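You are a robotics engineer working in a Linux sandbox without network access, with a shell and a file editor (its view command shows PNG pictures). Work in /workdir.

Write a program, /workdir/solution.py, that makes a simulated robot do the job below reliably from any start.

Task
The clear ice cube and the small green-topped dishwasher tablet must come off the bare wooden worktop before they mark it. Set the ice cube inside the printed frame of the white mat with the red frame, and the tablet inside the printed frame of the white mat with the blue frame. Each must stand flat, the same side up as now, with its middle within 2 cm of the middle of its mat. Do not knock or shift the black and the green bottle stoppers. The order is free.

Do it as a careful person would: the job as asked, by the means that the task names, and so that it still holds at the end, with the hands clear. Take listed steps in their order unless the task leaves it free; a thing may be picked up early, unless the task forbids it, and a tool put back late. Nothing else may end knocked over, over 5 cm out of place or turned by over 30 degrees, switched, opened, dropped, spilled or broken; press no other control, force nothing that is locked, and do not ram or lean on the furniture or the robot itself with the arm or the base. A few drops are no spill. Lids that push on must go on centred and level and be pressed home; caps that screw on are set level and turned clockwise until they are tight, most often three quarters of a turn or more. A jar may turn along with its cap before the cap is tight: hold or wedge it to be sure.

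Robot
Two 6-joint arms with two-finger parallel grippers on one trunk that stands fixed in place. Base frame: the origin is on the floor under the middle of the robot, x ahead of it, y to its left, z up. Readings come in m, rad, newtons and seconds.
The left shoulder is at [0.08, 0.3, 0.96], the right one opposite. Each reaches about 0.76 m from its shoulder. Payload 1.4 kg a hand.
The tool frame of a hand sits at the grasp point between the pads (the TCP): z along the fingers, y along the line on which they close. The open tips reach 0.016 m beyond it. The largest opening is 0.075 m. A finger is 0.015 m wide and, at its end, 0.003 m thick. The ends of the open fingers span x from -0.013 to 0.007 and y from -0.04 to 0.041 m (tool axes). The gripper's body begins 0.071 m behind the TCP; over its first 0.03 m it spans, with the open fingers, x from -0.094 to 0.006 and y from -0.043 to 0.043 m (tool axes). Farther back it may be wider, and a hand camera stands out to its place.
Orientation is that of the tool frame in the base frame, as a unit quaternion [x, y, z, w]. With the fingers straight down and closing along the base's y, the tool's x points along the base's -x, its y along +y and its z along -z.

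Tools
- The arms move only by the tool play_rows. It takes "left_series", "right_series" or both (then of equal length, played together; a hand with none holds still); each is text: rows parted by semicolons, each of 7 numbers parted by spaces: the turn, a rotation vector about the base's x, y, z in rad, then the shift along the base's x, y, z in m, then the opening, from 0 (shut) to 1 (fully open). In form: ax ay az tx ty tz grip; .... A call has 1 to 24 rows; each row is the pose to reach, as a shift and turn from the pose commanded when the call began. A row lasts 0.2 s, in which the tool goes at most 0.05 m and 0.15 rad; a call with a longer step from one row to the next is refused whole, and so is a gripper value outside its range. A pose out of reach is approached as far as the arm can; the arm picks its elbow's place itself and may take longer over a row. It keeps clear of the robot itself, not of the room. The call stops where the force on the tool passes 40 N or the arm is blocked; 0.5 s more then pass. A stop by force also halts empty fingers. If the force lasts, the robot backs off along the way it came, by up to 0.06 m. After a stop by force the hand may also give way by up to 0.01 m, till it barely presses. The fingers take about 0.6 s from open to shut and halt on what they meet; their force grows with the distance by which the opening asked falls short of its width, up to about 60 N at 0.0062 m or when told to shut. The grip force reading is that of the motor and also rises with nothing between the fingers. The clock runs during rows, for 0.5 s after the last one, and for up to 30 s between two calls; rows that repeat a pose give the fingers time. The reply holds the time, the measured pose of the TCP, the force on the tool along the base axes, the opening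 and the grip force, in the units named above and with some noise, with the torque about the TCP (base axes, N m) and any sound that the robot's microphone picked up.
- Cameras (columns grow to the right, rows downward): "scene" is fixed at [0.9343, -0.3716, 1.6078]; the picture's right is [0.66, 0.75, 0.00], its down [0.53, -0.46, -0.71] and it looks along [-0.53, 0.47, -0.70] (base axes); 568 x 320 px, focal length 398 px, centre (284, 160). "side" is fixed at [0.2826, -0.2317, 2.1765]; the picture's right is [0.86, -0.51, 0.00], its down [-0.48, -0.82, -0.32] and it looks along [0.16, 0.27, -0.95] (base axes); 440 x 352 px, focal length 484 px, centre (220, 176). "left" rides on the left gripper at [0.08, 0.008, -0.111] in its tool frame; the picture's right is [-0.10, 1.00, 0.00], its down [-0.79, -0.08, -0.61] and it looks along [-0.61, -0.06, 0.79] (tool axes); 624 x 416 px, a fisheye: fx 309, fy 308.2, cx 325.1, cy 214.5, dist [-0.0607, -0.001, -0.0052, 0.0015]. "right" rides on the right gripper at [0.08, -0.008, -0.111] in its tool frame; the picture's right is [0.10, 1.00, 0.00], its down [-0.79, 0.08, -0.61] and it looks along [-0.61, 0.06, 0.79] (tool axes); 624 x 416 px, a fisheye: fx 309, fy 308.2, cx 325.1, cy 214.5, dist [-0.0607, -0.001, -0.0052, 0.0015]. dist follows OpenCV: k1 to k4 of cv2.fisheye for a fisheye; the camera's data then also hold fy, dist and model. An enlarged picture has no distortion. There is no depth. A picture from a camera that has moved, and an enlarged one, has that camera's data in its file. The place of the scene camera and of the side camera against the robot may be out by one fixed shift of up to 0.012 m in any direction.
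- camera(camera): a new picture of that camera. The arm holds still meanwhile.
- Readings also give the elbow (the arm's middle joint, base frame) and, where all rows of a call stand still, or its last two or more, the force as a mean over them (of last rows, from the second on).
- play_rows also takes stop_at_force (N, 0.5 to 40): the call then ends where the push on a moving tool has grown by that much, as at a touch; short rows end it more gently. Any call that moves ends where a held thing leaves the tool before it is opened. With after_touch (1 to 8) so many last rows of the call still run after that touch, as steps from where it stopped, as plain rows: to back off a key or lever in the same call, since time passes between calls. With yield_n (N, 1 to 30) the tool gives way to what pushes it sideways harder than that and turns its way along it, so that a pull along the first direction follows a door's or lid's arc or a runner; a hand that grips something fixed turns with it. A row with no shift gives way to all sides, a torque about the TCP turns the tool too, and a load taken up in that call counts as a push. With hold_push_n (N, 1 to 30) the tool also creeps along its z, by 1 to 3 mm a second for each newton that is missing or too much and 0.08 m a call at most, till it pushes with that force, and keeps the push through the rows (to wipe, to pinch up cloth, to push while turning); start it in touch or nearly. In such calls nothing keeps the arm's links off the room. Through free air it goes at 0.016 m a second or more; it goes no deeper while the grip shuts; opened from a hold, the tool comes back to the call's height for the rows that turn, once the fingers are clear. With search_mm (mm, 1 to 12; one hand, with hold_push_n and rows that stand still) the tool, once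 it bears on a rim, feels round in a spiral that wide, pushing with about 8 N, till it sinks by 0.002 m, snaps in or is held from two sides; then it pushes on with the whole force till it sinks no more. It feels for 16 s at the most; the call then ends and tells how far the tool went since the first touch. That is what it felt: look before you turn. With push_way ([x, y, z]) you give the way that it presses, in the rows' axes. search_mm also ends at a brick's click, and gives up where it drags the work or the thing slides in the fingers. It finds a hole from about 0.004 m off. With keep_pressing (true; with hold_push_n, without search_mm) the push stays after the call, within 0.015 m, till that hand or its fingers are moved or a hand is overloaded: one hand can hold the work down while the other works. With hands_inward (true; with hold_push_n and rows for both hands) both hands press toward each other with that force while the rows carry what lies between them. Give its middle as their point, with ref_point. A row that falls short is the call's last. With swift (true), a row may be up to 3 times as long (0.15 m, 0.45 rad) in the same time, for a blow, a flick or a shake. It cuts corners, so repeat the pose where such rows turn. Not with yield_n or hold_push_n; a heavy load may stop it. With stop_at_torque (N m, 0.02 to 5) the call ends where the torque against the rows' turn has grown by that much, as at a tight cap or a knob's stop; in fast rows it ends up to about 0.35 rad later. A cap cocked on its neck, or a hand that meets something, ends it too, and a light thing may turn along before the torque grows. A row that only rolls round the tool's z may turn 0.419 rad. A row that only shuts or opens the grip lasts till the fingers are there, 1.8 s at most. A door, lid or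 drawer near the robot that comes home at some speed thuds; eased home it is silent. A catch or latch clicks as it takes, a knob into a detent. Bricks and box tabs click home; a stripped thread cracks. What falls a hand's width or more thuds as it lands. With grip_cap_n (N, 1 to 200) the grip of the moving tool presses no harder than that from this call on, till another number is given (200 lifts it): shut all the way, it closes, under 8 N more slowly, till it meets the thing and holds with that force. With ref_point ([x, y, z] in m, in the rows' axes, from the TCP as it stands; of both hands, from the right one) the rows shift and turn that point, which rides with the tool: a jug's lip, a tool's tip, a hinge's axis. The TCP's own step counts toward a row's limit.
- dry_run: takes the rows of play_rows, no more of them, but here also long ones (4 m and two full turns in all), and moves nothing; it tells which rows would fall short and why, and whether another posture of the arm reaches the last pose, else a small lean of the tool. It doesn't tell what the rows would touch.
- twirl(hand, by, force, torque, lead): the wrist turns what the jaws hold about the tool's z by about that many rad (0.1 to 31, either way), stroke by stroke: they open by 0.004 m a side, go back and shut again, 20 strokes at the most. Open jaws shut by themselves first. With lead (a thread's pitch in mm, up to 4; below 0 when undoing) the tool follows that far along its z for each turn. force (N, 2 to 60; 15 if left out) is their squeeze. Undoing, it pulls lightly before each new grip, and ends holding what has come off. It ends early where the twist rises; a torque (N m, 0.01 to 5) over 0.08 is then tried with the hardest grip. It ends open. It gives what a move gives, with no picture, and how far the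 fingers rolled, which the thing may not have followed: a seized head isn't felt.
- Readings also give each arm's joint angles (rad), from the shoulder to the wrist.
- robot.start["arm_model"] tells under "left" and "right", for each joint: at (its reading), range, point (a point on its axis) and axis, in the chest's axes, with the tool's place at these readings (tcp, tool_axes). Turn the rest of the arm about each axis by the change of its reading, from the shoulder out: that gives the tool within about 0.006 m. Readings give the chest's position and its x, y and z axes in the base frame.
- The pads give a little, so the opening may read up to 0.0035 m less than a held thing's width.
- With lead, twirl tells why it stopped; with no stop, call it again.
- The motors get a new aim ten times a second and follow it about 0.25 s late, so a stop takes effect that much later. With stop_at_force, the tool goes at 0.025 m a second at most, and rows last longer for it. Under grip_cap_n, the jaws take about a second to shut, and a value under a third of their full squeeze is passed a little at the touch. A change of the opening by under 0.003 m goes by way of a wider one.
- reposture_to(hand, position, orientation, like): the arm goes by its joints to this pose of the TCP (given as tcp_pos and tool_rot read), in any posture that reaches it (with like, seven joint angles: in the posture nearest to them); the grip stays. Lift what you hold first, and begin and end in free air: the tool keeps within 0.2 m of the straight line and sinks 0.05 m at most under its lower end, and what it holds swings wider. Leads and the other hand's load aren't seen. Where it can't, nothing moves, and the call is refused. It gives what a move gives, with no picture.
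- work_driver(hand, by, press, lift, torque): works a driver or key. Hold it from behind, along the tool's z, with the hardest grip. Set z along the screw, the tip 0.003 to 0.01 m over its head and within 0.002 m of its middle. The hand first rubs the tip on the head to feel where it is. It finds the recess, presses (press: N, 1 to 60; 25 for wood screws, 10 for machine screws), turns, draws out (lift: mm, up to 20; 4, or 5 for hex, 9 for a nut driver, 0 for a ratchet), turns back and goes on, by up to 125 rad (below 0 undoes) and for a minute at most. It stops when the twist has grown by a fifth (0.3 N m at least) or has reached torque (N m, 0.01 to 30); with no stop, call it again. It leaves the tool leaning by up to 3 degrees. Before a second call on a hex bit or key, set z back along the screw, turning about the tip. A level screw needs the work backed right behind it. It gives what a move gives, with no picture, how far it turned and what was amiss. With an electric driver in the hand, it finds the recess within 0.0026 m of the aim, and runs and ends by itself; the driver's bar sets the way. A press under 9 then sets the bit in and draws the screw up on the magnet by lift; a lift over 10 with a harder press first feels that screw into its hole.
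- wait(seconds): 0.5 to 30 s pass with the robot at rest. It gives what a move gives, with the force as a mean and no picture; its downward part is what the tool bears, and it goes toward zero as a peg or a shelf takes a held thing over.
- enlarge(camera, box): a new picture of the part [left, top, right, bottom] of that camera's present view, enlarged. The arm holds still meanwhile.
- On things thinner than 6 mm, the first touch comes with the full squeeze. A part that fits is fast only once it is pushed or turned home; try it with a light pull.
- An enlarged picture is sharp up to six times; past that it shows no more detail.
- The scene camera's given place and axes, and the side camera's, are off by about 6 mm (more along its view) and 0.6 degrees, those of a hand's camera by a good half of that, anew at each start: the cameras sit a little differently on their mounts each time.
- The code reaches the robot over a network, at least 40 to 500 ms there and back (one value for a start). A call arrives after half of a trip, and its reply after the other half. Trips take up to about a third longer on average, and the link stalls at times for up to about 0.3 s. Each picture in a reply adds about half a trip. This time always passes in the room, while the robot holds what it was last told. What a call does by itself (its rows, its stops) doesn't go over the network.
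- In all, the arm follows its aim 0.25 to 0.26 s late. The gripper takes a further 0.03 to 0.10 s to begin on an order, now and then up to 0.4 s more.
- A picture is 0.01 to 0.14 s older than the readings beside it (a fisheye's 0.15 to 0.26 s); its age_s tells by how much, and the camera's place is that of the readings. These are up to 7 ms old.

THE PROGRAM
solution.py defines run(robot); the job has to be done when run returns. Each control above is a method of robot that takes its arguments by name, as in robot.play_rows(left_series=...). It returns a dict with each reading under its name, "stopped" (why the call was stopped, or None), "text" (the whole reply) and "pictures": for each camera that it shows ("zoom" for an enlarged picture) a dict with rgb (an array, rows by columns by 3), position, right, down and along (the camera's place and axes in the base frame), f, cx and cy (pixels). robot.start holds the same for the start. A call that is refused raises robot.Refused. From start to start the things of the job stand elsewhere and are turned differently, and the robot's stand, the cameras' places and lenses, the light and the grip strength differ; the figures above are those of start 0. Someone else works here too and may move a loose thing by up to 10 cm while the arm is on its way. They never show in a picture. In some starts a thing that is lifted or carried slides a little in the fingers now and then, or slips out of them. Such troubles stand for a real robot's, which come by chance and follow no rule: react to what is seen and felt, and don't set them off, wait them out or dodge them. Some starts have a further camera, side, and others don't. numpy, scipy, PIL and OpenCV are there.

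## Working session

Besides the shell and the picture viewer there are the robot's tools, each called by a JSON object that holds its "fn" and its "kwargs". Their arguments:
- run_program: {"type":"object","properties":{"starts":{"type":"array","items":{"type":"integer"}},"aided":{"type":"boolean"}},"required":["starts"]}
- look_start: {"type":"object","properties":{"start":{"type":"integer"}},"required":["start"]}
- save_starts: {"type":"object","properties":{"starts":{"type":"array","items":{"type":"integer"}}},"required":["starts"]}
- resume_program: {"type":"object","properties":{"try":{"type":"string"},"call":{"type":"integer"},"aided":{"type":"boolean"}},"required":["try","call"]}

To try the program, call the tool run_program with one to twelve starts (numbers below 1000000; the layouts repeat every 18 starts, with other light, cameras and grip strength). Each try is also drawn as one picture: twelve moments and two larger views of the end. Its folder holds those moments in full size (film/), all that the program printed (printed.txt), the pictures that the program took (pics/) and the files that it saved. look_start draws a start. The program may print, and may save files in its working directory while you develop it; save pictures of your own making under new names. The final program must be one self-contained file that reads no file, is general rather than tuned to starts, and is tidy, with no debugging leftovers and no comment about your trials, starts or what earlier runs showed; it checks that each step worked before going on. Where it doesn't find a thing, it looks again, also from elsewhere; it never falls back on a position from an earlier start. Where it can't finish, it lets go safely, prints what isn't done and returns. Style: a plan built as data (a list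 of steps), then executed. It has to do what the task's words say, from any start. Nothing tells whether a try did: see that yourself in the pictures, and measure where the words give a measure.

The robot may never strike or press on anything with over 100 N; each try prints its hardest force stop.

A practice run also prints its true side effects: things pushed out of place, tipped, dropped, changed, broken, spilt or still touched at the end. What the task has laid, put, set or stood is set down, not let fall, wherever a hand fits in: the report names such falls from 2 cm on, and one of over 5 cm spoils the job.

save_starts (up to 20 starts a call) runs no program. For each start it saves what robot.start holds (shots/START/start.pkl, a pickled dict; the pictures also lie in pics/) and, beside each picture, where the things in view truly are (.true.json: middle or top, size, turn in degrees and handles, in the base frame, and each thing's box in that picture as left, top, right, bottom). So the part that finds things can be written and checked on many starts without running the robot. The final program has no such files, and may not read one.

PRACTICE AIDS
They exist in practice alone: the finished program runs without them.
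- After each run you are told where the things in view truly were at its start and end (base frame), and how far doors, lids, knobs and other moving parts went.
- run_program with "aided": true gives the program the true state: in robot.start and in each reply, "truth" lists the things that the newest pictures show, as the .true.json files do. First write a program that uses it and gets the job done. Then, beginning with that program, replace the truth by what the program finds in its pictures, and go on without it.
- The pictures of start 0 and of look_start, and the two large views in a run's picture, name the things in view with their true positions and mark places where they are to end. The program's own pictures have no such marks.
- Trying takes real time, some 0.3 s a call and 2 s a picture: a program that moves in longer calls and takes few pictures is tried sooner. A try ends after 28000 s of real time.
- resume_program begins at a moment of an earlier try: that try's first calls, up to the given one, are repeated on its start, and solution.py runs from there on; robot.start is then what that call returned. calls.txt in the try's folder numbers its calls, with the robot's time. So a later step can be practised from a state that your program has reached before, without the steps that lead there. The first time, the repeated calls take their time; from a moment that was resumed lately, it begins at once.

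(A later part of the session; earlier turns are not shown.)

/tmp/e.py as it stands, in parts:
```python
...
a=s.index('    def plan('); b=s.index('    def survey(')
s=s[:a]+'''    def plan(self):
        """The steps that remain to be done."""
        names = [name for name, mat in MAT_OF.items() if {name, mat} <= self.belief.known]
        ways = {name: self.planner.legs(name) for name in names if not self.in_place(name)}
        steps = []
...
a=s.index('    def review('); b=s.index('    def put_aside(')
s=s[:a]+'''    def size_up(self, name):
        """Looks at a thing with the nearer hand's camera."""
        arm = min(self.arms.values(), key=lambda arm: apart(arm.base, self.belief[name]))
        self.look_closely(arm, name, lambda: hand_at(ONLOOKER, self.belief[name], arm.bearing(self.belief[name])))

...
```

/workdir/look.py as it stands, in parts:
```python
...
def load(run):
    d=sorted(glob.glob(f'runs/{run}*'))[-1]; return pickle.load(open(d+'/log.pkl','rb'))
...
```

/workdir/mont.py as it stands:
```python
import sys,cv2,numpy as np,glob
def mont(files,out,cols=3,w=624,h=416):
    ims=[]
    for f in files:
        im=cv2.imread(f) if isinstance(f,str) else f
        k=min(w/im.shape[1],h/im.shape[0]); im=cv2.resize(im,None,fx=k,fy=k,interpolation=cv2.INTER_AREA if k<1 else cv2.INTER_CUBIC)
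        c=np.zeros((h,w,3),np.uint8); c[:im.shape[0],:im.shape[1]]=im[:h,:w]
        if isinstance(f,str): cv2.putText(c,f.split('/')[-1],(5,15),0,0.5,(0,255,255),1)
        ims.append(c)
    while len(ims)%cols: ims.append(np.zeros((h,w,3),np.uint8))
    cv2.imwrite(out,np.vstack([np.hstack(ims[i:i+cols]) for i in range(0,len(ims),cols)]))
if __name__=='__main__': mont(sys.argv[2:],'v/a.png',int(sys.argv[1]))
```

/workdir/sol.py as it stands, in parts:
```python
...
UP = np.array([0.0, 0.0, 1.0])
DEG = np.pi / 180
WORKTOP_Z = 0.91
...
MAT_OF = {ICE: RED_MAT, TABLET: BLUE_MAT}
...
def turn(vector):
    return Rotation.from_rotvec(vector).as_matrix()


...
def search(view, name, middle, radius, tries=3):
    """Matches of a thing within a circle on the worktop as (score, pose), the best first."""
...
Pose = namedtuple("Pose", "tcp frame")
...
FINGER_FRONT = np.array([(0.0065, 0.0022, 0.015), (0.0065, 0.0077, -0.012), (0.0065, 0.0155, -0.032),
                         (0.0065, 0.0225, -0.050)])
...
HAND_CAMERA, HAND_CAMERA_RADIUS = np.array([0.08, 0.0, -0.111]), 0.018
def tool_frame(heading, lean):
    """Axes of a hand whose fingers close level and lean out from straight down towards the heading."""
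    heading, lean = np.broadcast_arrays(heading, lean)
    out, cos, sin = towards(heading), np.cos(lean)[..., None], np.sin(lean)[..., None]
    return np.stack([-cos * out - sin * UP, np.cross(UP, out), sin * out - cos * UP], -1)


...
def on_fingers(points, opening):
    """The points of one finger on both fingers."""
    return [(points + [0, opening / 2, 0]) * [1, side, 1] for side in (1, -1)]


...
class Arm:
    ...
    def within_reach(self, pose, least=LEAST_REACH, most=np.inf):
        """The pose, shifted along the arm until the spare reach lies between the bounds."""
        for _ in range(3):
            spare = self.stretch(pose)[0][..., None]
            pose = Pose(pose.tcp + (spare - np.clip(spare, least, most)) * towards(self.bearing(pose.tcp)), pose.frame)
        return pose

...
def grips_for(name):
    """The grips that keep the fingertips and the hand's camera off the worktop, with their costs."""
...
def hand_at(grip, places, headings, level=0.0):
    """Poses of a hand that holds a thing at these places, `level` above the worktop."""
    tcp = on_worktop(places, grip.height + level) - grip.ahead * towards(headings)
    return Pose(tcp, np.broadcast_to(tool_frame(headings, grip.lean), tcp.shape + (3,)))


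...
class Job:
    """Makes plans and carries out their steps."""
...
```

{"fn": "run_program", "kwargs": {"starts": [11,12,13,14,15,16,17,10], "aided": true}}

```text
start 11: the program ran to its end; ended at 152 s after 102 calls; force stops 0; side effects: none; picture: runs/013_start11/film.png
truly, at the start (base frame, m): ice cube middle [0.729, 0.171, 0.926], turned -15.0 degrees; beer mat middle [0.584, 0.281, 0.911], turned -14.0 degrees; dishwasher tablet middle [0.547, 0.188, 0.918], turned 23.0 degrees; beer mat middle [0.594, -0.01, 0.911], turned 65.0 degrees; bottle stopper middle [0.812, 0.271, 0.927], turned -136.0 degrees; bottle stopper middle [0.701, 0.092, 0.927], turned -69.0 degrees; top left service counter drawer middle [0.772, 0.089, 0.779], slid to -0.0 (shut 0.0, open 0.475)
truly, at the end (base frame, m): ice cube middle [0.588, 0.282, 0.928], turned -2.0 degrees; beer mat middle [0.584, 0.281, 0.911], turned -14.0 degrees; dishwasher tablet middle [0.592, -0.01, 0.92], turned -31.0 degrees; beer mat middle [0.594, -0.01, 0.911], turned 65.0 degrees; bottle stopper middle [0.812, 0.271, 0.927], turned -136.0 degrees; bottle stopper middle [0.701, 0.092, 0.927], turned -69.0 degrees
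truly, parts that move: top left service counter drawer slides from 0 (shut) to 475 (open) mm: -0 at the start, -0 to -0 on the way, -0 at the end; second left service counter drawer slides from 0 (shut) to 475 (open) mm: 0 at the start, 0 to 0 on the way, 0 at the end; spray bottle trigger turns from 0 (shut) to 20 (open) degrees: -0 at the start, -0 to -0 on the way, -0 at the end; third left service counter drawer slides from 0 (shut) to 475 (open) mm: 0 at the start, 0 to 0 on the way, 0 at the end
Setback: the tablet is not where it was.
The ice cube stands on the red-framed mat.
The tablet stands on the blue-framed mat.

start 12: the program ran to its end; ended at 113 s after 93 calls; force stops 0; side effects: none; picture: runs/013_start12/film.png
truly, at the start (base frame, m): ice cube middle [0.59, -0.063, 0.926], turned 154.0 degrees; beer mat middle [0.667, 0.242, 0.911], turned 156.0 degrees; dishwasher tablet middle [0.628, -0.137, 0.918], turned -152.0 degrees; beer mat middle [0.656, -0.233, 0.913], turned 84.0 degrees; bottle stopper middle [0.869, 0.051, 0.927], turned 73.0 degrees; bottle stopper middle [0.882, -0.224, 0.927], turned -80.0 degrees
truly, at the end (base frame, m): ice cube middle [0.668, 0.242, 0.928], turned 175.0 degrees; beer mat middle [0.667, 0.242, 0.911], turned 156.0 degrees; dishwasher tablet middle [0.658, -0.235, 0.922], turned -174.0 degrees; beer mat middle [0.656, -0.233, 0.913], turned 84.0 degrees; bottle stopper middle [0.869, 0.051, 0.927], turned 73.0 degrees; bottle stopper middle [0.882, -0.224, 0.927], turned -80.0 degrees
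truly, parts that move: top left service counter drawer slides from 0 (shut) to 475 (open) mm: -0 at the start, -0 to -0 on the way, -0 at the end; second left service counter drawer slides from 0 (shut) to 475 (open) mm: 0 at the start, 0 to 0 on the way, 0 at the end; spray bottle trigger turns from 0 (shut) to 20 (open) degrees: -0 at the start, -0 to -0 on the way, -0 at the end
The ice cube stands on the red-framed mat.
The tablet stands on the blue-framed mat.

start 13: the program ran to its end; ended at 134 s after 87 calls; force stops 0; side effects: none; picture: runs/013_start13/film.png
truly, at the start (base frame, m): ice cube middle [0.631, 0.087, 0.926], turned 39.0 degrees; beer mat middle [0.463, 0.089, 0.911], turned 55.0 degrees; dishwasher tablet middle [0.475, -0.172, 0.918], turned 59.0 degrees; beer mat middle [0.722, -0.185, 0.911], turned 61.0 degrees; bottle stopper middle [0.683, -0.028, 0.927], turned 5.0 degrees; bottle stopper middle [0.672, -0.314, 0.927], turned -54.0 degrees; paper bag middle [0.57, 0.58, 1.025]
truly, at the end (base frame, m): ice cube middle [0.465, 0.087, 0.928], turned 62.0 degrees; beer mat middle [0.463, 0.088, 0.911], turned 55.0 degrees; dishwasher tablet middle [0.715, -0.186, 0.92], turned 10.0 degrees; beer mat middle [0.722, -0.185, 0.911], turned 61.0 degrees; bottle stopper middle [0.683, -0.028, 0.927], turned 5.0 degrees; bottle stopper middle [0.672, -0.314, 0.927], turned -54.0 degrees; paper bag middle [0.57, 0.58, 1.025]
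truly, parts that move: spray bottle trigger turns from 0 (shut) to 20 (open) degrees: -0 at the start, -0 to -0 on the way, -0 at the end; top left service counter drawer slides from 0 (shut) to 475 (open) mm: -0 at the start, -0 to -0 on the way, -0 at the end; second left service counter drawer slides from 0 (shut) to 475 (open) mm: 0 at the start, 0 to 0 on the way, 0 at the end; tasting light switch turns from -25 (shut) to 25 (open) degrees: 25 at the start, 25 to 25 on the way, 25 at the end; third left service counter drawer slides from 0 (shut) to 475 (open) mm: 0 at the start, 0 to 0 on the way, 0 at the end; counter light switch turns from -25 (shut) to 25 (open) degrees: 25 at the start, 25 to 25 on the way, 25 at the end; aisle light switch turns from -25 (shut) to 25 (open) degrees: 25 at the start, 25 to 25 on the way, 25 at the end
The ice cube stands on the red-framed mat.
The tablet stands on the blue-framed mat.

start 14: the program ran to its end; ended at 116 s after 93 calls; force stops 0; side effects: none; picture: runs/013_start14/film.png
truly, at the start (base frame, m): ice cube middle [0.62, -0.09, 0.926], turned -32.0 degrees; beer mat middle [0.544, 0.023, 0.911], turned -42.0 degrees; dishwasher tablet middle [0.524, -0.114, 0.918], turned 169.0 degrees; beer mat middle [0.561, -0.204, 0.911], turned 104.0 degrees; bottle stopper middle [0.663, -0.002, 0.927], turned 133.0 degrees; bottle stopper middle [0.8, -0.248, 0.927], turned -180.0 degrees; top left service counter drawer middle [0.722, 0.089, 0.779], slid to -0.0 (shut 0.0, open 0.475)
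truly, at the end (base frame, m): ice cube middle [0.543, 0.025, 0.928], turned -55.0 degrees; beer mat middle [0.544, 0.023, 0.911], turned -42.0 degrees; dishwasher tablet middle [0.563, -0.204, 0.92], turned -169.0 degrees; beer mat middle [0.566, -0.204, 0.911], turned 104.0 degrees; bottle stopper middle [0.663, -0.002, 0.927], turned 133.0 degrees; bottle stopper middle [0.8, -0.248, 0.927], turned -180.0 degrees; top left service counter drawer middle [0.722, 0.089, 0.779], slid to -0.0 (shut 0.0, open 0.475)
truly, parts that move: top left service counter drawer slides from 0 (shut) to 475 (open) mm: -0 at the start, -0 to -0 on the way, -0 at the end; second left service counter drawer slides from 0 (shut) to 475 (open) mm: 0 at the start, 0 to 0 on the way, 0 at the end
Setback: the tablet is not where it was.
The ice cube stands on the red-framed mat.
The tablet stands on the blue-framed mat.

start 15: the program ran to its end; ended at 118 s after 86 calls; force stops 0; side effects: none; picture: runs/013_start15/film.png
truly, at the start (base frame, m): ice cube middle [0.598, 0.064, 0.926], turned -82.0 degrees; beer mat middle [0.615, 0.151, 0.911], turned -141.0 degrees; dishwasher tablet middle [0.554, -0.096, 0.918], turned 12.0 degrees; beer mat middle [0.666, -0.119, 0.911], turned 64.0 degrees; bottle stopper middle [0.682, -0.024, 0.927], turned 96.0 degrees; bottle stopper middle [0.766, -0.305, 0.927], turned -11.0 degrees
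truly, at the end (base frame, m): ice cube middle [0.616, 0.151, 0.928], turned -106.0 degrees; beer mat middle [0.615, 0.151, 0.911], turned -141.0 degrees; dishwasher tablet middle [0.665, -0.118, 0.92], turned 16.0 degrees; beer mat middle [0.666, -0.119, 0.911], turned 64.0 degrees; bottle stopper middle [0.682, -0.024, 0.927], turned 96.0 degrees; bottle stopper middle [0.766, -0.305, 0.927], turned -11.0 degrees
truly, parts that move: top left service counter drawer slides from 0 (shut) to 475 (open) mm: -0 at the start, -0 to -0 on the way, -0 at the end; second left service counter drawer slides from 0 (shut) to 475 (open) mm: 0 at the start, 0 to 0 on the way, 0 at the end; spray bottle trigger turns from 0 (shut) to 20 (open) degrees: -0 at the start, -0 to -0 on the way, -0 at the end
The ice cube stands on the red-framed mat.
The tablet stands on the blue-framed mat.

start 16: the program ran to its end; ended at 133 s after 97 calls; force stops 0; side effects: none; picture: runs/013_start16/film.png
truly, at the start (base frame, m): ice cube middle [0.535, -0.028, 0.926], turned -127.0 degrees; beer mat middle [0.558, 0.186, 0.911], turned 122.0 degrees; dishwasher tablet middle [0.605, -0.059, 0.918], turned 43.0 degrees; beer mat middle [0.531, -0.198, 0.911], turned -99.0 degrees; bottle stopper middle [0.577, 0.056, 0.927], turned -155.0 degrees; bottle stopper middle [0.706, -0.138, 0.927], turned 90.0 degrees; top left service counter drawer middle [0.722, 0.089, 0.779], slid to -0.0 (shut 0.0, open 0.475)
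truly, at the end (base frame, m): ice cube middle [0.56, 0.188, 0.928], turned -102.0 degrees; beer mat middle [0.559, 0.187, 0.911], turned 122.0 degrees; dishwasher tablet middle [0.529, -0.201, 0.92], turned 12.0 degrees; beer mat middle [0.531, -0.197, 0.911], turned -99.0 degrees; bottle stopper middle [0.577, 0.056, 0.927], turned -155.0 degrees; bottle stopper middle [0.706, -0.138, 0.927], turned 90.0 degrees
truly, parts that move: top left service counter drawer slides from 0 (shut) to 475 (open) mm: -0 at the start, -0 to -0 on the way, -0 at the end; second left service counter drawer slides from 0 (shut) to 475 (open) mm: 0 at the start, 0 to 0 on the way, 0 at the end; spray bottle trigger turns from 0 (shut) to 20 (open) degrees: -0 at the start, -0 to -0 on the way, -0 at the end
The ice cube stands on the red-framed mat.
The tablet stands on the blue-framed mat.

start 17: the program ran to its end; ended at 158 s after 118 calls; force stops 0; side effects: none; picture: runs/013_start17/film.png
truly, at the start (base frame, m): ice cube middle [0.657, -0.093, 0.926], turned -74.0 degrees; beer mat middle [0.532, 0.139, 0.911], turned 159.0 degrees; dishwasher tablet middle [0.502, -0.091, 0.918], turned 142.0 degrees; beer mat middle [0.556, -0.216, 0.911], turned -126.0 degrees; bottle stopper middle [0.692, 0.143, 0.927], turned -14.0 degrees; bottle stopper middle [0.702, -0.269, 0.927], turned -133.0 degrees; top left service counter drawer middle [0.722, 0.039, 0.779], slid to -0.0 (shut 0.0, open 0.475)
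truly, at the end (base frame, m): ice cube middle [0.531, 0.141, 0.928], turned -47.0 degrees; beer mat middle [0.532, 0.139, 0.911], turned 159.0 degrees; dishwasher tablet middle [0.558, -0.219, 0.92], turned 100.0 degrees; beer mat middle [0.557, -0.219, 0.911], turned -126.0 degrees; bottle stopper middle [0.692, 0.143, 0.927], turned -14.0 degrees; bottle stopper middle [0.702, -0.269, 0.927], turned -133.0 degrees; top left service counter drawer middle [0.722, 0.039, 0.779], slid to -0.0 (shut 0.0, open 0.475)
truly, parts that move: top left service counter drawer slides from 0 (shut) to 475 (open) mm: -0 at the start, -0 to -0 on the way, -0 at the end; second left service counter drawer slides from 0 (shut) to 475 (open) mm: 0 at the start, 0 to 0 on the way, 0 at the end; spray bottle trigger turns from 0 (shut) to 20 (open) degrees: -0 at the start, -0 to -0 on the way, -0 at the end
The ice cube stands on the red-framed mat.
The tablet stands on the blue-framed mat.

start 10: the program ran to its end; ended at 122 s after 91 calls; force stops 0; side effects: none; picture: runs/013_start10/film.png
truly, at the start (base frame, m): ice cube middle [0.583, 0.031, 0.926], turned -57.0 degrees; beer mat middle [0.494, 0.104, 0.911], turned -46.0 degrees; dishwasher tablet middle [0.477, -0.158, 0.918], turned 74.0 degrees; beer mat middle [0.596, -0.063, 0.911], turned -36.0 degrees; bottle stopper middle [0.602, 0.104, 0.927], turned 4.0 degrees; bottle stopper middle [0.666, -0.265, 0.927], turned -132.0 degrees; paper bag middle [0.67, 0.48, 1.025]; top left service counter drawer middle [0.672, -0.111, 0.779], slid to -0.0 (shut 0.0, open 0.475); bottle cooler door middle [0.435, 0.484, 0.498], turned to 0.0 degrees (shut 0.0, open 112.0)
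truly, at the end (base frame, m): ice cube middle [0.492, 0.104, 0.928], turned -48.0 degrees; beer mat middle [0.494, 0.104, 0.911], turned -46.0 degrees; dishwasher tablet middle [0.601, -0.061, 0.92], turned 112.0 degrees; beer mat middle [0.598, -0.062, 0.911], turned -36.0 degrees; bottle stopper middle [0.602, 0.104, 0.927], turned 4.0 degrees; bottle stopper middle [0.666, -0.265, 0.927], turned -132.0 degrees; paper bag middle [0.67, 0.48, 1.025]; bottle cooler door middle [0.435, 0.484, 0.498], turned to 0.0 degrees (shut 0.0, open 112.0)
truly, parts that move: top left service counter drawer slides from 0 (shut) to 475 (open) mm: -0 at the start, -0 to -0 on the way, -0 at the end; bottle cooler door turns from 0 (shut) to 112 (open) degrees: 0 at the start, 0 to 0 on the way, 0 at the end; spray bottle trigger turns from 0 (shut) to 20 (open) degrees: -0 at the start, -0 to -0 on the way, -0 at the end; second left service counter drawer slides from 0 (shut) to 475 (open) mm: 0 at the start, 0 to 0 on the way, 0 at the end; third left service counter drawer slides from 0 (shut) to 475 (open) mm: 0 at the start, 0 to 0 on the way, 0 at the end
The ice cube stands on the red-framed mat.
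The tablet stands on the blue-framed mat.
```

```bash
cd /workdir && cat > digest.py <<'E'
import sys,glob,re,numpy as np
for d in sorted(sum([glob.glob(f'runs/{a}*') for a in sys.argv[1:]],[])):
    T=open(d+'/dev.txt').read().split('\n'); out=[]; cur=''
    for l in T:
        if l.startswith('pick_up'): out.append('\n   '+re.sub(r"[\[\]',]",'',l[8:]))
        elif l.startswith(('SETBACK','size_up','put_aside','END','Traceback','draw','return')): out.append('\n   '+l if l.startswith('END') else '<'+l[:70]+'>')
        elif 'slide #' in l:
            m=re.search(r'\[(.*?)\] was (\S+) lift (\S+)(?: true \[(.*?)\] ah \[(.*?)\] tilt (\S+) z (\S+))?',l)
            out.append(f'{float(m[1]):.0f}/{float(m[4]):.0f}@{m[7]}'+(f't{m[6]}' if m[6] not in('None',) and float(m[6])>3 else '') if m[4] else f'{float(m[1]):.0f}')
        elif 'grip w' in l: out.append('G'+re.search(r'z(\S+)',l)[1])
        elif 'SHORT' in l: out.append('SHORT')
    miss=np.array([[float(x) for x in m.split()] for m in re.findall(r'miss \[(.*?)\]','\n'.join(T))])
    print(d,'moves',len(miss),'maxmiss',np.abs(miss).max(0) if len(miss) else '',' '.join(out))
E
python3 digest.py 013
```

```text
runs/013_start10 moves 35 maxmiss [ 3.6  2.6 12.4] 
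   right ice cube  cost 0.09 lean 44 h 23 ah 5 tw 0 op 58 G18.3 0/1@17 -0/-0@14 0/-0@17 -0/0@16 -2/-0@15 G21.4 
   right tablet  cost 0.55 lean 40 h 20 ah 4 tw 270 op 64 G18.7 -1/-0@16 -0/-1@21 -1/-1@19 -2/-1@19 -0/1@20 1/2@17t6 G24.4 
   END t=118.6 calls=91 cpu=10
runs/013_start11 moves 50 maxmiss [ 4.1  2.8 14.1] 
   left tablet  cost 0.39 lean 44 h 20 ah 5 tw 0 op 53 <SETBACK the tablet is not where it was> 
   left ice cube  cost 0.79 lean 54 h 21 ah 6 tw 270 op 58 G18.2 -2/-1@20 -3/-2@18 -2/-2@19 -2/-3@21 -4/-3@22 -3/-3@23 -2/-3@24 G17.8 
   left tablet  cost 0.50 lean 44 h 20 ah 5 tw 0 op 53 G20.6 -1/0@12 -1/-1@23 -1/-1@20 -1/-1@19 -1/-1@22 -1/-0@18 G22.2 
   END t=150.2 calls=102 cpu=10
runs/013_start12 moves 43 maxmiss [ 2.9  3.1 14.8] 
   left ice cube  cost 0.20 lean 50 h 22 ah 5 tw 270 op 58 G20.0 -1/-0@20 -2/-2@17 -2/-2@17 -1/-2@17 -1/-2@17 -1/-3@18 -2/-2@15 -2/-3@16 -0/-3@25 0/-2@18 G21.4 
   right tablet  cost 0.05 lean 42 h 20 ah 5 tw 0 op 53 G21.1 -2/1@14 -2/-1@19 -2/-1@21 -2/-2@20 G20.7 
   END t=112.2 calls=93 cpu=9
runs/013_start13 moves 34 maxmiss [3.8 2.2 9.2] 
   left ice cube  cost 0.39 lean 48 h 22 ah 5 tw 270 op 58 G17.4 -1/1@12 -0/1@17 -0/1@16 -1/1@18 -2/-1@20 1/-0@20 G18.3 
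   right tablet  cost 1.83 lean 54 h 21 ah 6 tw 0 op 53 G17.2 -0/1@12 0/0@17 0/-1@18 0/-3@21 0/-4@21 0/-3@20 0/-4@23 0/0@19 G19.3 
   END t=129.8 calls=87 cpu=9
runs/013_start14 moves 38 maxmiss [ 3.2  2.7 14.3] 
   right ice cube  cost 0.54 lean 46 h 23 ah 5 tw -8 op 58 G16.9 -0/0@20 -0/1@16 -1/1@16 -1/1@16 -1/0@22 -0/0@19 G18.0 
   right tablet  cost 0.26 lean 38 h 20 ah 4 tw 180 op 53 <SETBACK the tablet is not where it was> 
   right tablet  cost 0.26 lean 38 h 20 ah 4 tw 180 op 53 G16.4 0/2@17 0/-0@18 0/-1@20 6/4@15t5 6/5@20t5 G23.0 
   END t=114.1 calls=93 cpu=9
runs/013_start15 moves 36 maxmiss [ 3.4  3.  11.5] 
   left ice cube  cost 0.30 lean 42 h 23 ah 5 tw 0 op 58 G23.0 -2/-2@20 0/-1@17 -0/-1@17 -2/0@16 G24.6 
   right tablet  cost 0.14 lean 46 h 19 ah 5 tw 0 op 53 G20.3 -0/-0@14 1/-1@18 0/0@19 0/1@17 0/1@18 G20.3 
   END t=115.2 calls=86 cpu=10
runs/013_start16 moves 49 maxmiss [3.3 3.5 9.8] 
   left ice cube  cost 0.00 lean 38 h 23 ah 4 tw 270 op 58 G17.5 -0/1@16 0/-0@17 -0/-1@17 -1/-1@18 -1/-2@19 -0/-2@17 -1/-2@17 -2/-1@20 G18.8 
   right tablet  cost 0.09 lean 40 h 20 ah 4 tw 0 op 53 G16.9 0/1@15 0/-0@16 -1/-1@15 0/-1@17 -0/-1@18 0/-1@18 G17.1 <size_up ['ice cube']> 
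   END t=132.1 calls=97 cpu=10
runs/013_start17 moves 46 maxmiss [ 3.7  2.  12.2] 
   right ice cube  cost 0.48 lean 50 h 22 ah 5 tw 8 op 58 G19.5 -1/1@14 -1/0@43 -2/0@43 -2/0@44 -1/-0@44 -0/-1@17 -1/-0@20 -1/-0@18 16/-0@17 -1/1@34 G29.9 
   right tablet  cost 0.47 lean 38 h 20 ah 4 tw 270 op 64 G15.8 -1/2@10 -1/0@19 -0/-0@15 -0/0@17 0/-0@20 G18.4 
   END t=153.9 calls=118 cpu=9
```

```bash
cd /workdir && grep -v mount runs/013_start11/dev.txt | cut -c1-190 | sed -n '44,200p'
```

```text
    slide #49 [-3.5] was 0 lift 19 true [-3.0] ah [2.0] tilt 0 z 22 f16.9
    look e=[4.0 0.7 1.6][0.5 1.7 1.0] #49: tablt 0.84 [-2.7 -1.8]0; red-t 0.86 [-4.0 -1.0]1
      t72 move->[588 264 36] miss [1.1 -0.9 -1.8][0.0 0.2 -0.3] F[3 -2 -1] w31.5 r140 
    slide #52 [-3.0] was 0 lift 20 true [-3.2] ah [2.4] tilt 0 z 23 f17.2
    look e=[4.1 1.0 1.4][0.6 1.6 1.0] #52: tablt 0.86 [-2.8 -1.8]0; red-t 0.88 [-3.5 -0.9]1
      t75 move->[569 281 36] miss [1.7 -0.1 -2.9][-0.2 0.3 0.0] F[5 -1 0] w31.5 r158 
    slide #55 [-2.5] was 0 lift 21 true [-3.1] ah [2.3] tilt 0 z 24 f17.7
    look e=[4.1 1.2 1.3][0.6 1.6 1.0] #55: tablt 0.90 [-2.7 -1.7]0; red-t 0.77 [-3.3 -0.7]1
set_down ['left', 'ice cube', '']
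      t78 move->[572 281 28] miss [1.2 -0.9 -3.7][0.2 0.5 -0.1] F[-5 -0 -0] w31.5 r158 
      t80 move->[572 281 28] miss [0.9 0.1 0.3][-0.3 -0.0 0.2] F[-4 0 -0] w31.5 r158 
      t82 move->[576 281 18] miss [-4.1 0.9 -4.1][0.1 0.8 -0.0] F[-7 1 -1] w31.5 r156 
      t84 move->[580 280 18] miss [-0.0 -1.4 0.9][0.0 0.1 -0.3] F[-8 -1 -1] w31.5 r155 
      grip w57.3 f0.1 z17.8 F[-1 -0 1]
inspect ['left', 'ice cube', '']
      t89 move->[570 281 58] miss [-2.3 0.8 -1.8][0.0 0.4 -0.0] F[-0 -0 -2] w57.3 r144 
      t91 move->[559 281 90] miss [0.1 -0.3 -3.2][0.0 0.1 -0.0] F[0 0 -2] w57.3 r138 
    look e=[3.9 2.3 1.5][0.5 1.4 1.0] #64: tablt 0.95 [-2.9 -1.8]0; red-t 0.85 [-3.7 -1.0]1; bluet 0.75 [-1.2 -1.8]-0; stop1 0.97 [-0.4 -2.4]; stop2 0.90 [1.4 0.8]; ice e 0.85 [-3.8 0.3]1
approach ['left', 'tablet', '']
      t95 move->[519 115 105] miss [-2.0 0.2 -14.1][-0.0 1.4 -0.2] F[-4 4 -4] w74.4 r40 
    look e=[2.1 1.9 3.9][-0.3 1.2 1.9] #66: tablt 0.98 [-1.4 -2.7]-0; red-t 0.78 [-3.1 -2.0]1; bluet 0.99 [0.2 -3.7]-0; stop1 0.98 [1.6 -3.4]; stop2 0.87 [3.6 -1.7]
      t98 move->[520 114 105] miss [-0.2 0.2 -2.8][-0.5 0.3 -0.4] F[4 -3 2] w74.4 r45 
pick_up ['left', 'tablet', ''] cost 0.50 lean 44 h 20 ah 5 tw 0 op 53
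      t100 move->[544 124 48] miss [0.5 1.6 0.0][0.0 0.3 0.3] F[-2 0 1] w52.7 r67 
    look e=[2.2 -0.9 2.8][-0.5 1.3 2.0] #69: tablt 0.96 [-1.4 -2.4]-0; red-t 0.79 [-2.2 -3.1]1; bluet 0.96 [-0.0 -3.8]-0; stop2!REJ 0.63 [2.9 -1.2]; stopp MISSED
      t103 move->[552 128 26] miss [-0.3 -0.4 -1.6][-0.1 -0.0 0.5] F[-1 0 2] w52.7 r73 
    look e=[2.4 -0.9 2.4][-0.5 1.4 2.0] #72: tablt 0.96 [-1.4 -3.0]0; red-t 0.74 [-2.2 -2.7]1; bluet 0.89 [-0.1 -4.0]-0; ice e 0.73 [-2.5 -2.2]2
      t106 move->[555 129 20] miss [-0.0 0.5 2.3][-0.1 -0.3 0.4] F[-1 -0 2] w52.7 r74 
      t108 move->[555 129 20] miss [1.4 -0.7 3.3][-0.1 -0.4 -0.0] F[-2 -0 -2] w52.7 r75 
      t110 move->[555 129 20] miss [-0.3 -0.7 -0.3][0.2 -0.1 -0.1] F[-0 0 -2] w52.7 r74 
      grip w26.5 f17.6 z20.6 F[1 -2 -0]
      t115 move->[549 128 37] miss [-0.8 -0.7 3.7][0.1 -0.2 0.2] F[0 0 -2] w26.5 r71 
carry ['left', 'tablet', '']
    slide #78 [-1.0] was 0 lift 12 true [0.3] ah [5.3] tilt 0 z 12 f17.6
    look e=[2.2 1.3 3.3][-0.7 1.5 2.0] #78: red-t 0.65 [-2.2 -2.8]1; bluet 0.89 [-0.3 -4.8]-0; stop1 0.90 [1.6 -3.7]
      t118 move->[549 131 39] miss [0.9 0.3 -0.9][-0.3 -0.2 -0.0] F[0 1 -4] w26.5 r69 
      t120 move->[557 102 39] miss [1.3 -1.4 -4.4][0.3 0.3 -0.3] F[2 -0 0] w26.5 r70 
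    slide #81 [-1.0] was 0 lift 22 true [-0.6] ah [4.0] tilt 1 z 23 f17.5
    look e=[1.8 1.1 4.0][-0.6 1.5 1.9] #81: red-t 0.76 [-2.7 -2.1]1; bluet 0.95 [-1.0 -4.1]-0; stop2 0.66 [3.1 -0.7]
      t123 move->[563 75 39] miss [-0.1 0.2 -1.4][0.2 -0.0 0.1] F[-6 4 -2] w26.5 r66 
    slide #83 [-1.0] was 0 lift 19 true [-0.6] ah [2.5] tilt 1 z 20 f17.3
    look e=[1.8 1.4 4.2][-0.4 1.6 1.8] #83: red-t 0.76 [-2.2 -2.1]1; bluet 0.95 [-1.2 -4.1]-0; stop2 0.70 [3.2 -0.4]
      t125 move->[570 47 39] miss [-1.0 -0.3 0.0][-0.1 0.2 -0.1] F[-5 4 -1] w26.5 r58 
    slide #85 [-1.0] was 0 lift 18 true [-1.0] ah [2.0] tilt 0 z 19 f17.5
    look e=[1.9 1.4 4.0][-0.4 1.6 1.8] #85: bluet 0.94 [-1.2 -4.3]-0; stop1 0.99 [2.2 -3.5]; stop2 0.73 [3.3 0.0]
      t128 move->[577 19 39] miss [-0.8 2.5 -2.8][0.6 0.4 0.2] F[-11 6 -2] w26.5 r45 
    slide #87 [-1.0] was 0 lift 21 true [-1.2] ah [0.8] tilt 1 z 22 f17.5
    look e=[1.9 1.3 4.0][-0.3 1.6 1.7] #87: bluet 0.98 [-1.4 -4.4]-0; stop1 0.98 [2.7 -3.5]; stop2 0.74 [3.7 0.5]
      t131 move->[583 -9 39] miss [-0.8 -1.3 0.2][-0.3 -0.0 -0.2] F[-9 5 -2] w26.5 r29 
    slide #89 [-1.0] was 0 lift 18 true [-0.1] ah [-0.5] tilt 1 z 18 f17.4
    look e=[2.0 1.0 4.1][-0.3 1.6 1.7] #89: bluet 0.97 [-1.6 -4.5]-0; stop1 0.96 [3.0 -3.6]
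set_down ['left', 'tablet', '']
      t133 move->[586 -11 31] miss [2.7 -0.0 4.9][-0.4 -1.0 0.4] F[-3 3 -1] w26.5 r29 
      t135 move->[586 -11 31] miss [-0.6 -1.8 6.9][-0.3 -0.2 -0.5] F[1 -0 -1] w26.5 r31 
      t137 move->[586 -11 31] miss [0.7 0.8 -0.2][-0.0 -0.2 0.2] F[-7 5 -4] w26.5 r29 
      t139 move->[589 -13 21] miss [0.8 -2.6 -1.1][-0.2 -0.1 0.1] F[-5 3 0] w26.5 r30 
      grip w53.5 f0.1 z22.2 F[0 -1 1]
inspect ['left', 'tablet', '']
      t144 move->[579 -6 62] miss [-3.2 -0.2 2.4][-0.1 0.0 -0.1] F[-0 0 -2] w53.5 r22 
      t145 move->[571 1 90] miss [-1.3 1.7 -2.0][0.2 0.2 0.0] F[-2 0 -2] w53.5 r18 
    look e=[2.4 -1.9 4.7][-0.1 1.7 1.8] #97: tablt 0.94 [1.0 -2.4]1; bluet 0.94 [-1.6 -4.1]-0; stop1 0.99 [2.5 -3.2]
park ['left']
      t150 move->[310 300 110] miss [-1.9 -2.1 -9.4][-0.4 1.3 -0.4] F[2 -1 0] w53.5 r125 
review ['ice cube']
review ['tablet']
END t=150.2 calls=102 cpu=10
```

```bash
cd /workdir && cat > t_dist.py <<'E'
import pickle,glob,numpy as np,sys
for d in sorted(glob.glob('runs/0*/log.pkl')):
    L=pickle.load(open(d,'rb'))
    if not isinstance(L,dict) or 'calls' not in L or not L['start'].get('truth'): continue
    P=[(t['name'],np.array(t['centre'])) for t in L['start']['truth'] if t['name'].split()[-1] in('cube','mat','tablet','stopper')]
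    held=False; gripped=0
    for i,(n,k,r) in enumerate(L['calls']):
        if n=='play_rows':
            s=[v for kk,v in k.items() if 'series' in kk][0]; h=float(s.split()[-1])==0
            gripped+=h and not held; held=h; side='left' if 'left_series' in k else 'right'; tcp=r[side+'_tcp_pos']; tm=r['time']
        for t in r.get('truth') or []:
            c=[j for j,p in enumerate(P) if p[0]==t['name']]
            if not c: continue
            j=min(c,key=lambda j:np.linalg.norm(P[j][1]-t['centre'])); a=P[j][1]; b=np.array(t['centre'])
            if np.linalg.norm(a-b)>0.04 and not (held and np.linalg.norm(b-tcp)<0.05) and np.linalg.norm(a-b)<0.13:
                f=lambda p:min(np.hypot(p[0]-0.06,abs(p[1])-0.3),9)
                print(d[5:-8],i,tm,t['name'],a[:2],b[:2],'d%.3f'%np.linalg.norm(a-b),'reach %.3f->%.3f'%(f(a),f(b)),'grips',gripped,'held',held,'hand dist %.2f'%np.linalg.norm(a-tcp))
            P[j]=(P[j][0],b)
E
python3 t_dist.py
```

```text
009_start1 10 12.9 ice cube [ 0.455 -0.011] [ 0.544 -0.007] d0.089 reach 0.489->0.566 grips 0 held False hand dist 0.07
010_start7 13 20.3 ice cube [0.544 0.144] [0.555 0.061] d0.084 reach 0.509->0.550 grips 0 held False hand dist 0.08
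012_start0 9 16.6 ice cube [ 0.557 -0.002] [0.513 0.074] d0.088 reach 0.579->0.506 grips 0 held False hand dist 0.06
012_start10 20 23.8 ice cube [0.583 0.031] [0.659 0.034] d0.076 reach 0.588->0.655 grips 0 held False hand dist 0.05
012_start5 11 17.6 ice cube [0.46  0.039] [0.466 0.092] d0.053 reach 0.478->0.456 grips 0 held False hand dist 0.05
012_start5 77 108.4 beer mat [ 0.681 -0.156] [ 0.723 -0.176] d0.047 reach 0.637->0.674 grips 2 held True hand dist 0.03
013_start11 12 19.7 dishwasher tablet [0.547 0.188] [0.561 0.134] d0.056 reach 0.500->0.528 grips 0 held False hand dist 0.05
013_start14 47 61.5 dishwasher tablet [ 0.524 -0.114] [ 0.567 -0.083] d0.053 reach 0.500->0.551 grips 1 held False hand dist 0.05
```

```bash
cd /workdir && ls shots/3 shots/3/pics; python3 - <<'E'
import json,glob
for n in (3,21):
    f=glob.glob(f'shots/{n}/pics/*scene.true.json')[0]; J=json.load(open(f))
    for t in (J if isinstance(J,list) else J.get('things',J)): print(n,{k:t[k] for k in t if k in('name','centre','size','yaw')})
E
python3 mont.py 2 shots/3/pics/*scene.png shots/21/pics/*scene.png
```

```text
shots/3:
pics
start.pkl

shots/3/pics:
000_left.json
000_left.png
000_left.true.json
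000_right.json
000_right.png
000_right.true.json
000_scene.json
000_scene.png
000_scene.true.json
000_side.json
000_side.png
000_side.true.json
3 {'name': 'ice cube', 'centre': [0.619, 0.181, 0.926], 'size': [0.032, 0.032, 0.032], 'yaw': 76.0}
3 {'name': 'beer mat', 'centre': [0.836, 0.244, 0.911], 'size': [0.094, 0.094, 0.002], 'yaw': 73.0}
3 {'name': 'dishwasher tablet', 'centre': [0.621, 0.127, 0.918], 'size': [0.038, 0.027, 0.016], 'yaw': 14.0}
3 {'name': 'beer mat', 'centre': [0.647, -0.082, 0.911], 'size': [0.094, 0.094, 0.002], 'yaw': -94.0}
3 {'name': 'bottle stopper', 'centre': [0.802, 0.027, 0.927], 'size': [0.032, 0.032, 0.035], 'yaw': 28.0}
3 {'name': 'bottle stopper', 'centre': [0.955, -0.073, 0.927], 'size': [0.032, 0.032, 0.035], 'yaw': -96.0}
21 {'name': 'ice cube', 'centre': [0.619, 0.181, 0.926], 'size': [0.032, 0.032, 0.032], 'yaw': 76.0}
21 {'name': 'beer mat', 'centre': [0.836, 0.244, 0.911], 'size': [0.094, 0.094, 0.002], 'yaw': 73.0}
21 {'name': 'dishwasher tablet', 'centre': [0.621, 0.127, 0.918], 'size': [0.038, 0.027, 0.016], 'yaw': 14.0}
21 {'name': 'beer mat', 'centre': [0.647, -0.082, 0.911], 'size': [0.094, 0.094, 0.002], 'yaw': -94.0}
21 {'name': 'bottle stopper', 'centre': [0.802, 0.027, 0.927], 'size': [0.032, 0.032, 0.035], 'yaw': 28.0}
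21 {'name': 'bottle stopper', 'centre': [0.955, -0.073, 0.927], 'size': [0.032, 0.032, 0.035], 'yaw': -96.0}
```

View /workdir/v/a.png

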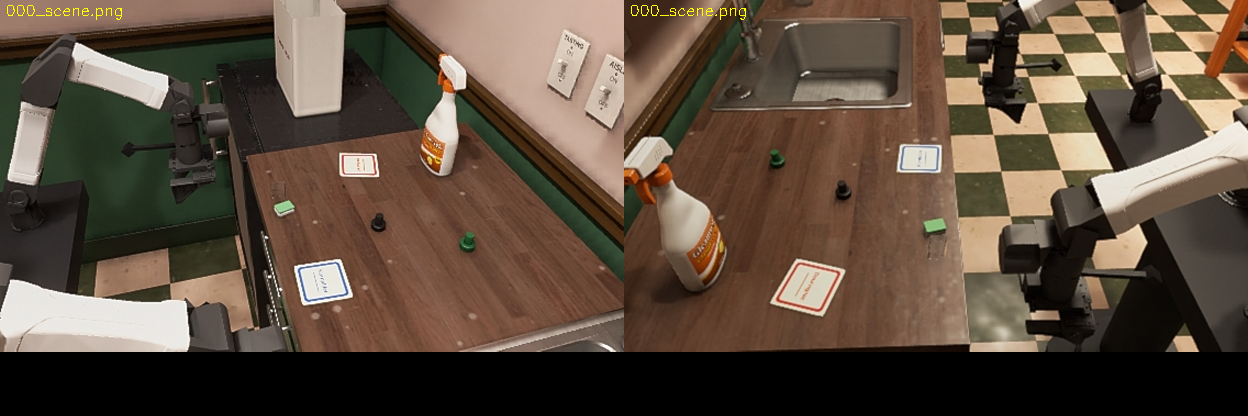

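```bash
cd /workdir && cat > /tmp/t.py <<'E'
import sys; sys.path.insert(0,'/workdir')
from sol import *
import pickle
class R: pass
r=R(); r.start=pickle.load(open('shots/3/start.pkl','rb')); j=Job(r); arm=j.arms['left']
print(arm.links,arm.wrist,arm.shoulder)
for name in MAT_OF:
    for c,g in grips_for(name):
        if g.lean>49*DEG:
            p=arm.within_reach(hand_at(g,np.array([1.0,0.3]),np.array(0.0),0.002))
            print(name,'lean %.0f h %.0f ah %.0f cost %.1f'%(g.lean/DEG,g.height*1e3,g.ahead*1e3,c),'r %.3f'%(p.tcp[0]+g.ahead-0.06))
for lean in (50,55,60,63,66,69,72):
  for roll in (90,-90,70):
    F=tool_frame(0.0,lean*DEG)@turn(roll*DEG*UP); tips=np.concatenate(on_fingers(np.array([(0.0065,0.0025,0.016),(-0.004,0.0025,0.016)]),0.075))@F.T; t=tips[tips[:,2].argmin()]
    hull=np.concatenate(on_fingers(np.r_[FINGER_FRONT[1:]],0.075))@F.T
    p=arm.within_reach(Pose(np.array([1.0,0.3+0.044*np.sign(roll)*0,WORKTOP_Z+0.002-t[2]]),F))
    print(lean,roll,'tip r %.3f'%np.hypot(*(p.tcp+t-arm.base)[:2]),'hull over %.1f'%((hull[:,2].min()-t[2])*1e3),'cam z %.0f'%(((F@HAND_CAMERA)[2]-t[2])*1e3),'x axis',F[:,0].round(2))
E
python3 /tmp/t.py
```

```text
[0.26394621 0.25225142 0.07407093] [-4.40485253e-02 -4.43138835e-05 -1.66260559e-01] (0.020000249998437518, np.float64(0.9601))
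ice cube lean 50 h 22 ah 5 cost 0.2 r 0.668
ice cube lean 50 h 22 ah 11 cost 0.9 r 0.674
ice cube lean 50 h 22 ah 16 cost 1.5 r 0.679
ice cube lean 52 h 22 ah 6 cost 0.3 r 0.676
ice cube lean 52 h 22 ah 12 cost 1.0 r 0.682
ice cube lean 52 h 22 ah 17 cost 1.6 r 0.687
ice cube lean 54 h 21 ah 6 cost 0.3 r 0.685
ice cube lean 54 h 21 ah 12 cost 1.1 r 0.691
ice cube lean 54 h 21 ah 17 cost 1.7 r 0.696
ice cube lean 56 h 26 ah 6 cost 0.9 r 0.691
ice cube lean 56 h 26 ah 12 cost 1.6 r 0.697
ice cube lean 56 h 26 ah 17 cost 2.2 r 0.702
ice cube lean 58 h 31 ah 6 cost 1.5 r 0.698
ice cube lean 58 h 31 ah 12 cost 2.2 r 0.704
ice cube lean 58 h 31 ah 17 cost 2.8 r 0.709
tablet lean 50 h 19 ah 5 cost 0.2 r 0.669
tablet lean 50 h 19 ah 11 cost 0.9 r 0.675
tablet lean 50 h 19 ah 16 cost 1.5 r 0.680
tablet lean 52 h 19 ah 6 cost 0.3 r 0.677
tablet lean 52 h 19 ah 12 cost 1.0 r 0.683
tablet lean 52 h 19 ah 17 cost 1.6 r 0.688
tablet lean 54 h 21 ah 6 cost 0.9 r 0.685
tablet lean 54 h 21 ah 12 cost 1.7 r 0.691
tablet lean 54 h 21 ah 17 cost 2.3 r 0.696
50 90 tip r 0.681 hull over 14.0 cam z 112 x axis [-0.  1. -0.]
50 -90 tip r 0.680 hull over 14.0 cam z 112 x axis [-0. -1. -0.]
50 70 tip r 0.668 hull over 14.3 cam z 91 x axis [-0.22  0.94 -0.26]
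55 90 tip r 0.701 hull over 11.8 cam z 106 x axis [-0.  1. -0.]
55 -90 tip r 0.701 hull over 11.8 cam z 106 x axis [-0. -1. -0.]
55 70 tip r 0.690 hull over 12.1 cam z 83 x axis [-0.2   0.94 -0.28]
60 90 tip r 0.721 hull over 9.5 cam z 98 x axis [-0.  1. -0.]
60 -90 tip r 0.720 hull over 9.5 cam z 98 x axis [-0. -1. -0.]
60 70 tip r 0.710 hull over 9.8 cam z 74 x axis [-0.17  0.94 -0.3 ]
63 90 tip r 0.731 hull over 8.1 cam z 93 x axis [-0.  1. -0.]
63 -90 tip r 0.731 hull over 8.1 cam z 93 x axis [-0. -1. -0.]
63 70 tip r 0.722 hull over 8.4 cam z 69 x axis [-0.16  0.94 -0.3 ]
66 90 tip r 0.741 hull over 6.6 cam z 88 x axis [-0.  1. -0.]
66 -90 tip r 0.741 hull over 6.6 cam z 88 x axis [-0. -1. -0.]
66 70 tip r 0.732 hull over 6.9 cam z 63 x axis [-0.14  0.94 -0.31]
69 90 tip r 0.750 hull over 5.0 cam z 83 x axis [-0.  1. -0.]
69 -90 tip r 0.750 hull over 5.0 cam z 83 x axis [-0. -1. -0.]
69 70 tip r 0.743 hull over 5.5 cam z 57 x axis [-0.12  0.94 -0.32]
72 90 tip r 0.758 hull over 1.4 cam z 77 x axis [-0.  1. -0.]
72 -90 tip r 0.758 hull over 1.4 cam z 77 x axis [-0. -1. -0.]
72 70 tip r 0.752 hull over 2.5 cam z 51 x axis [-0.11  0.94 -0.33]
```

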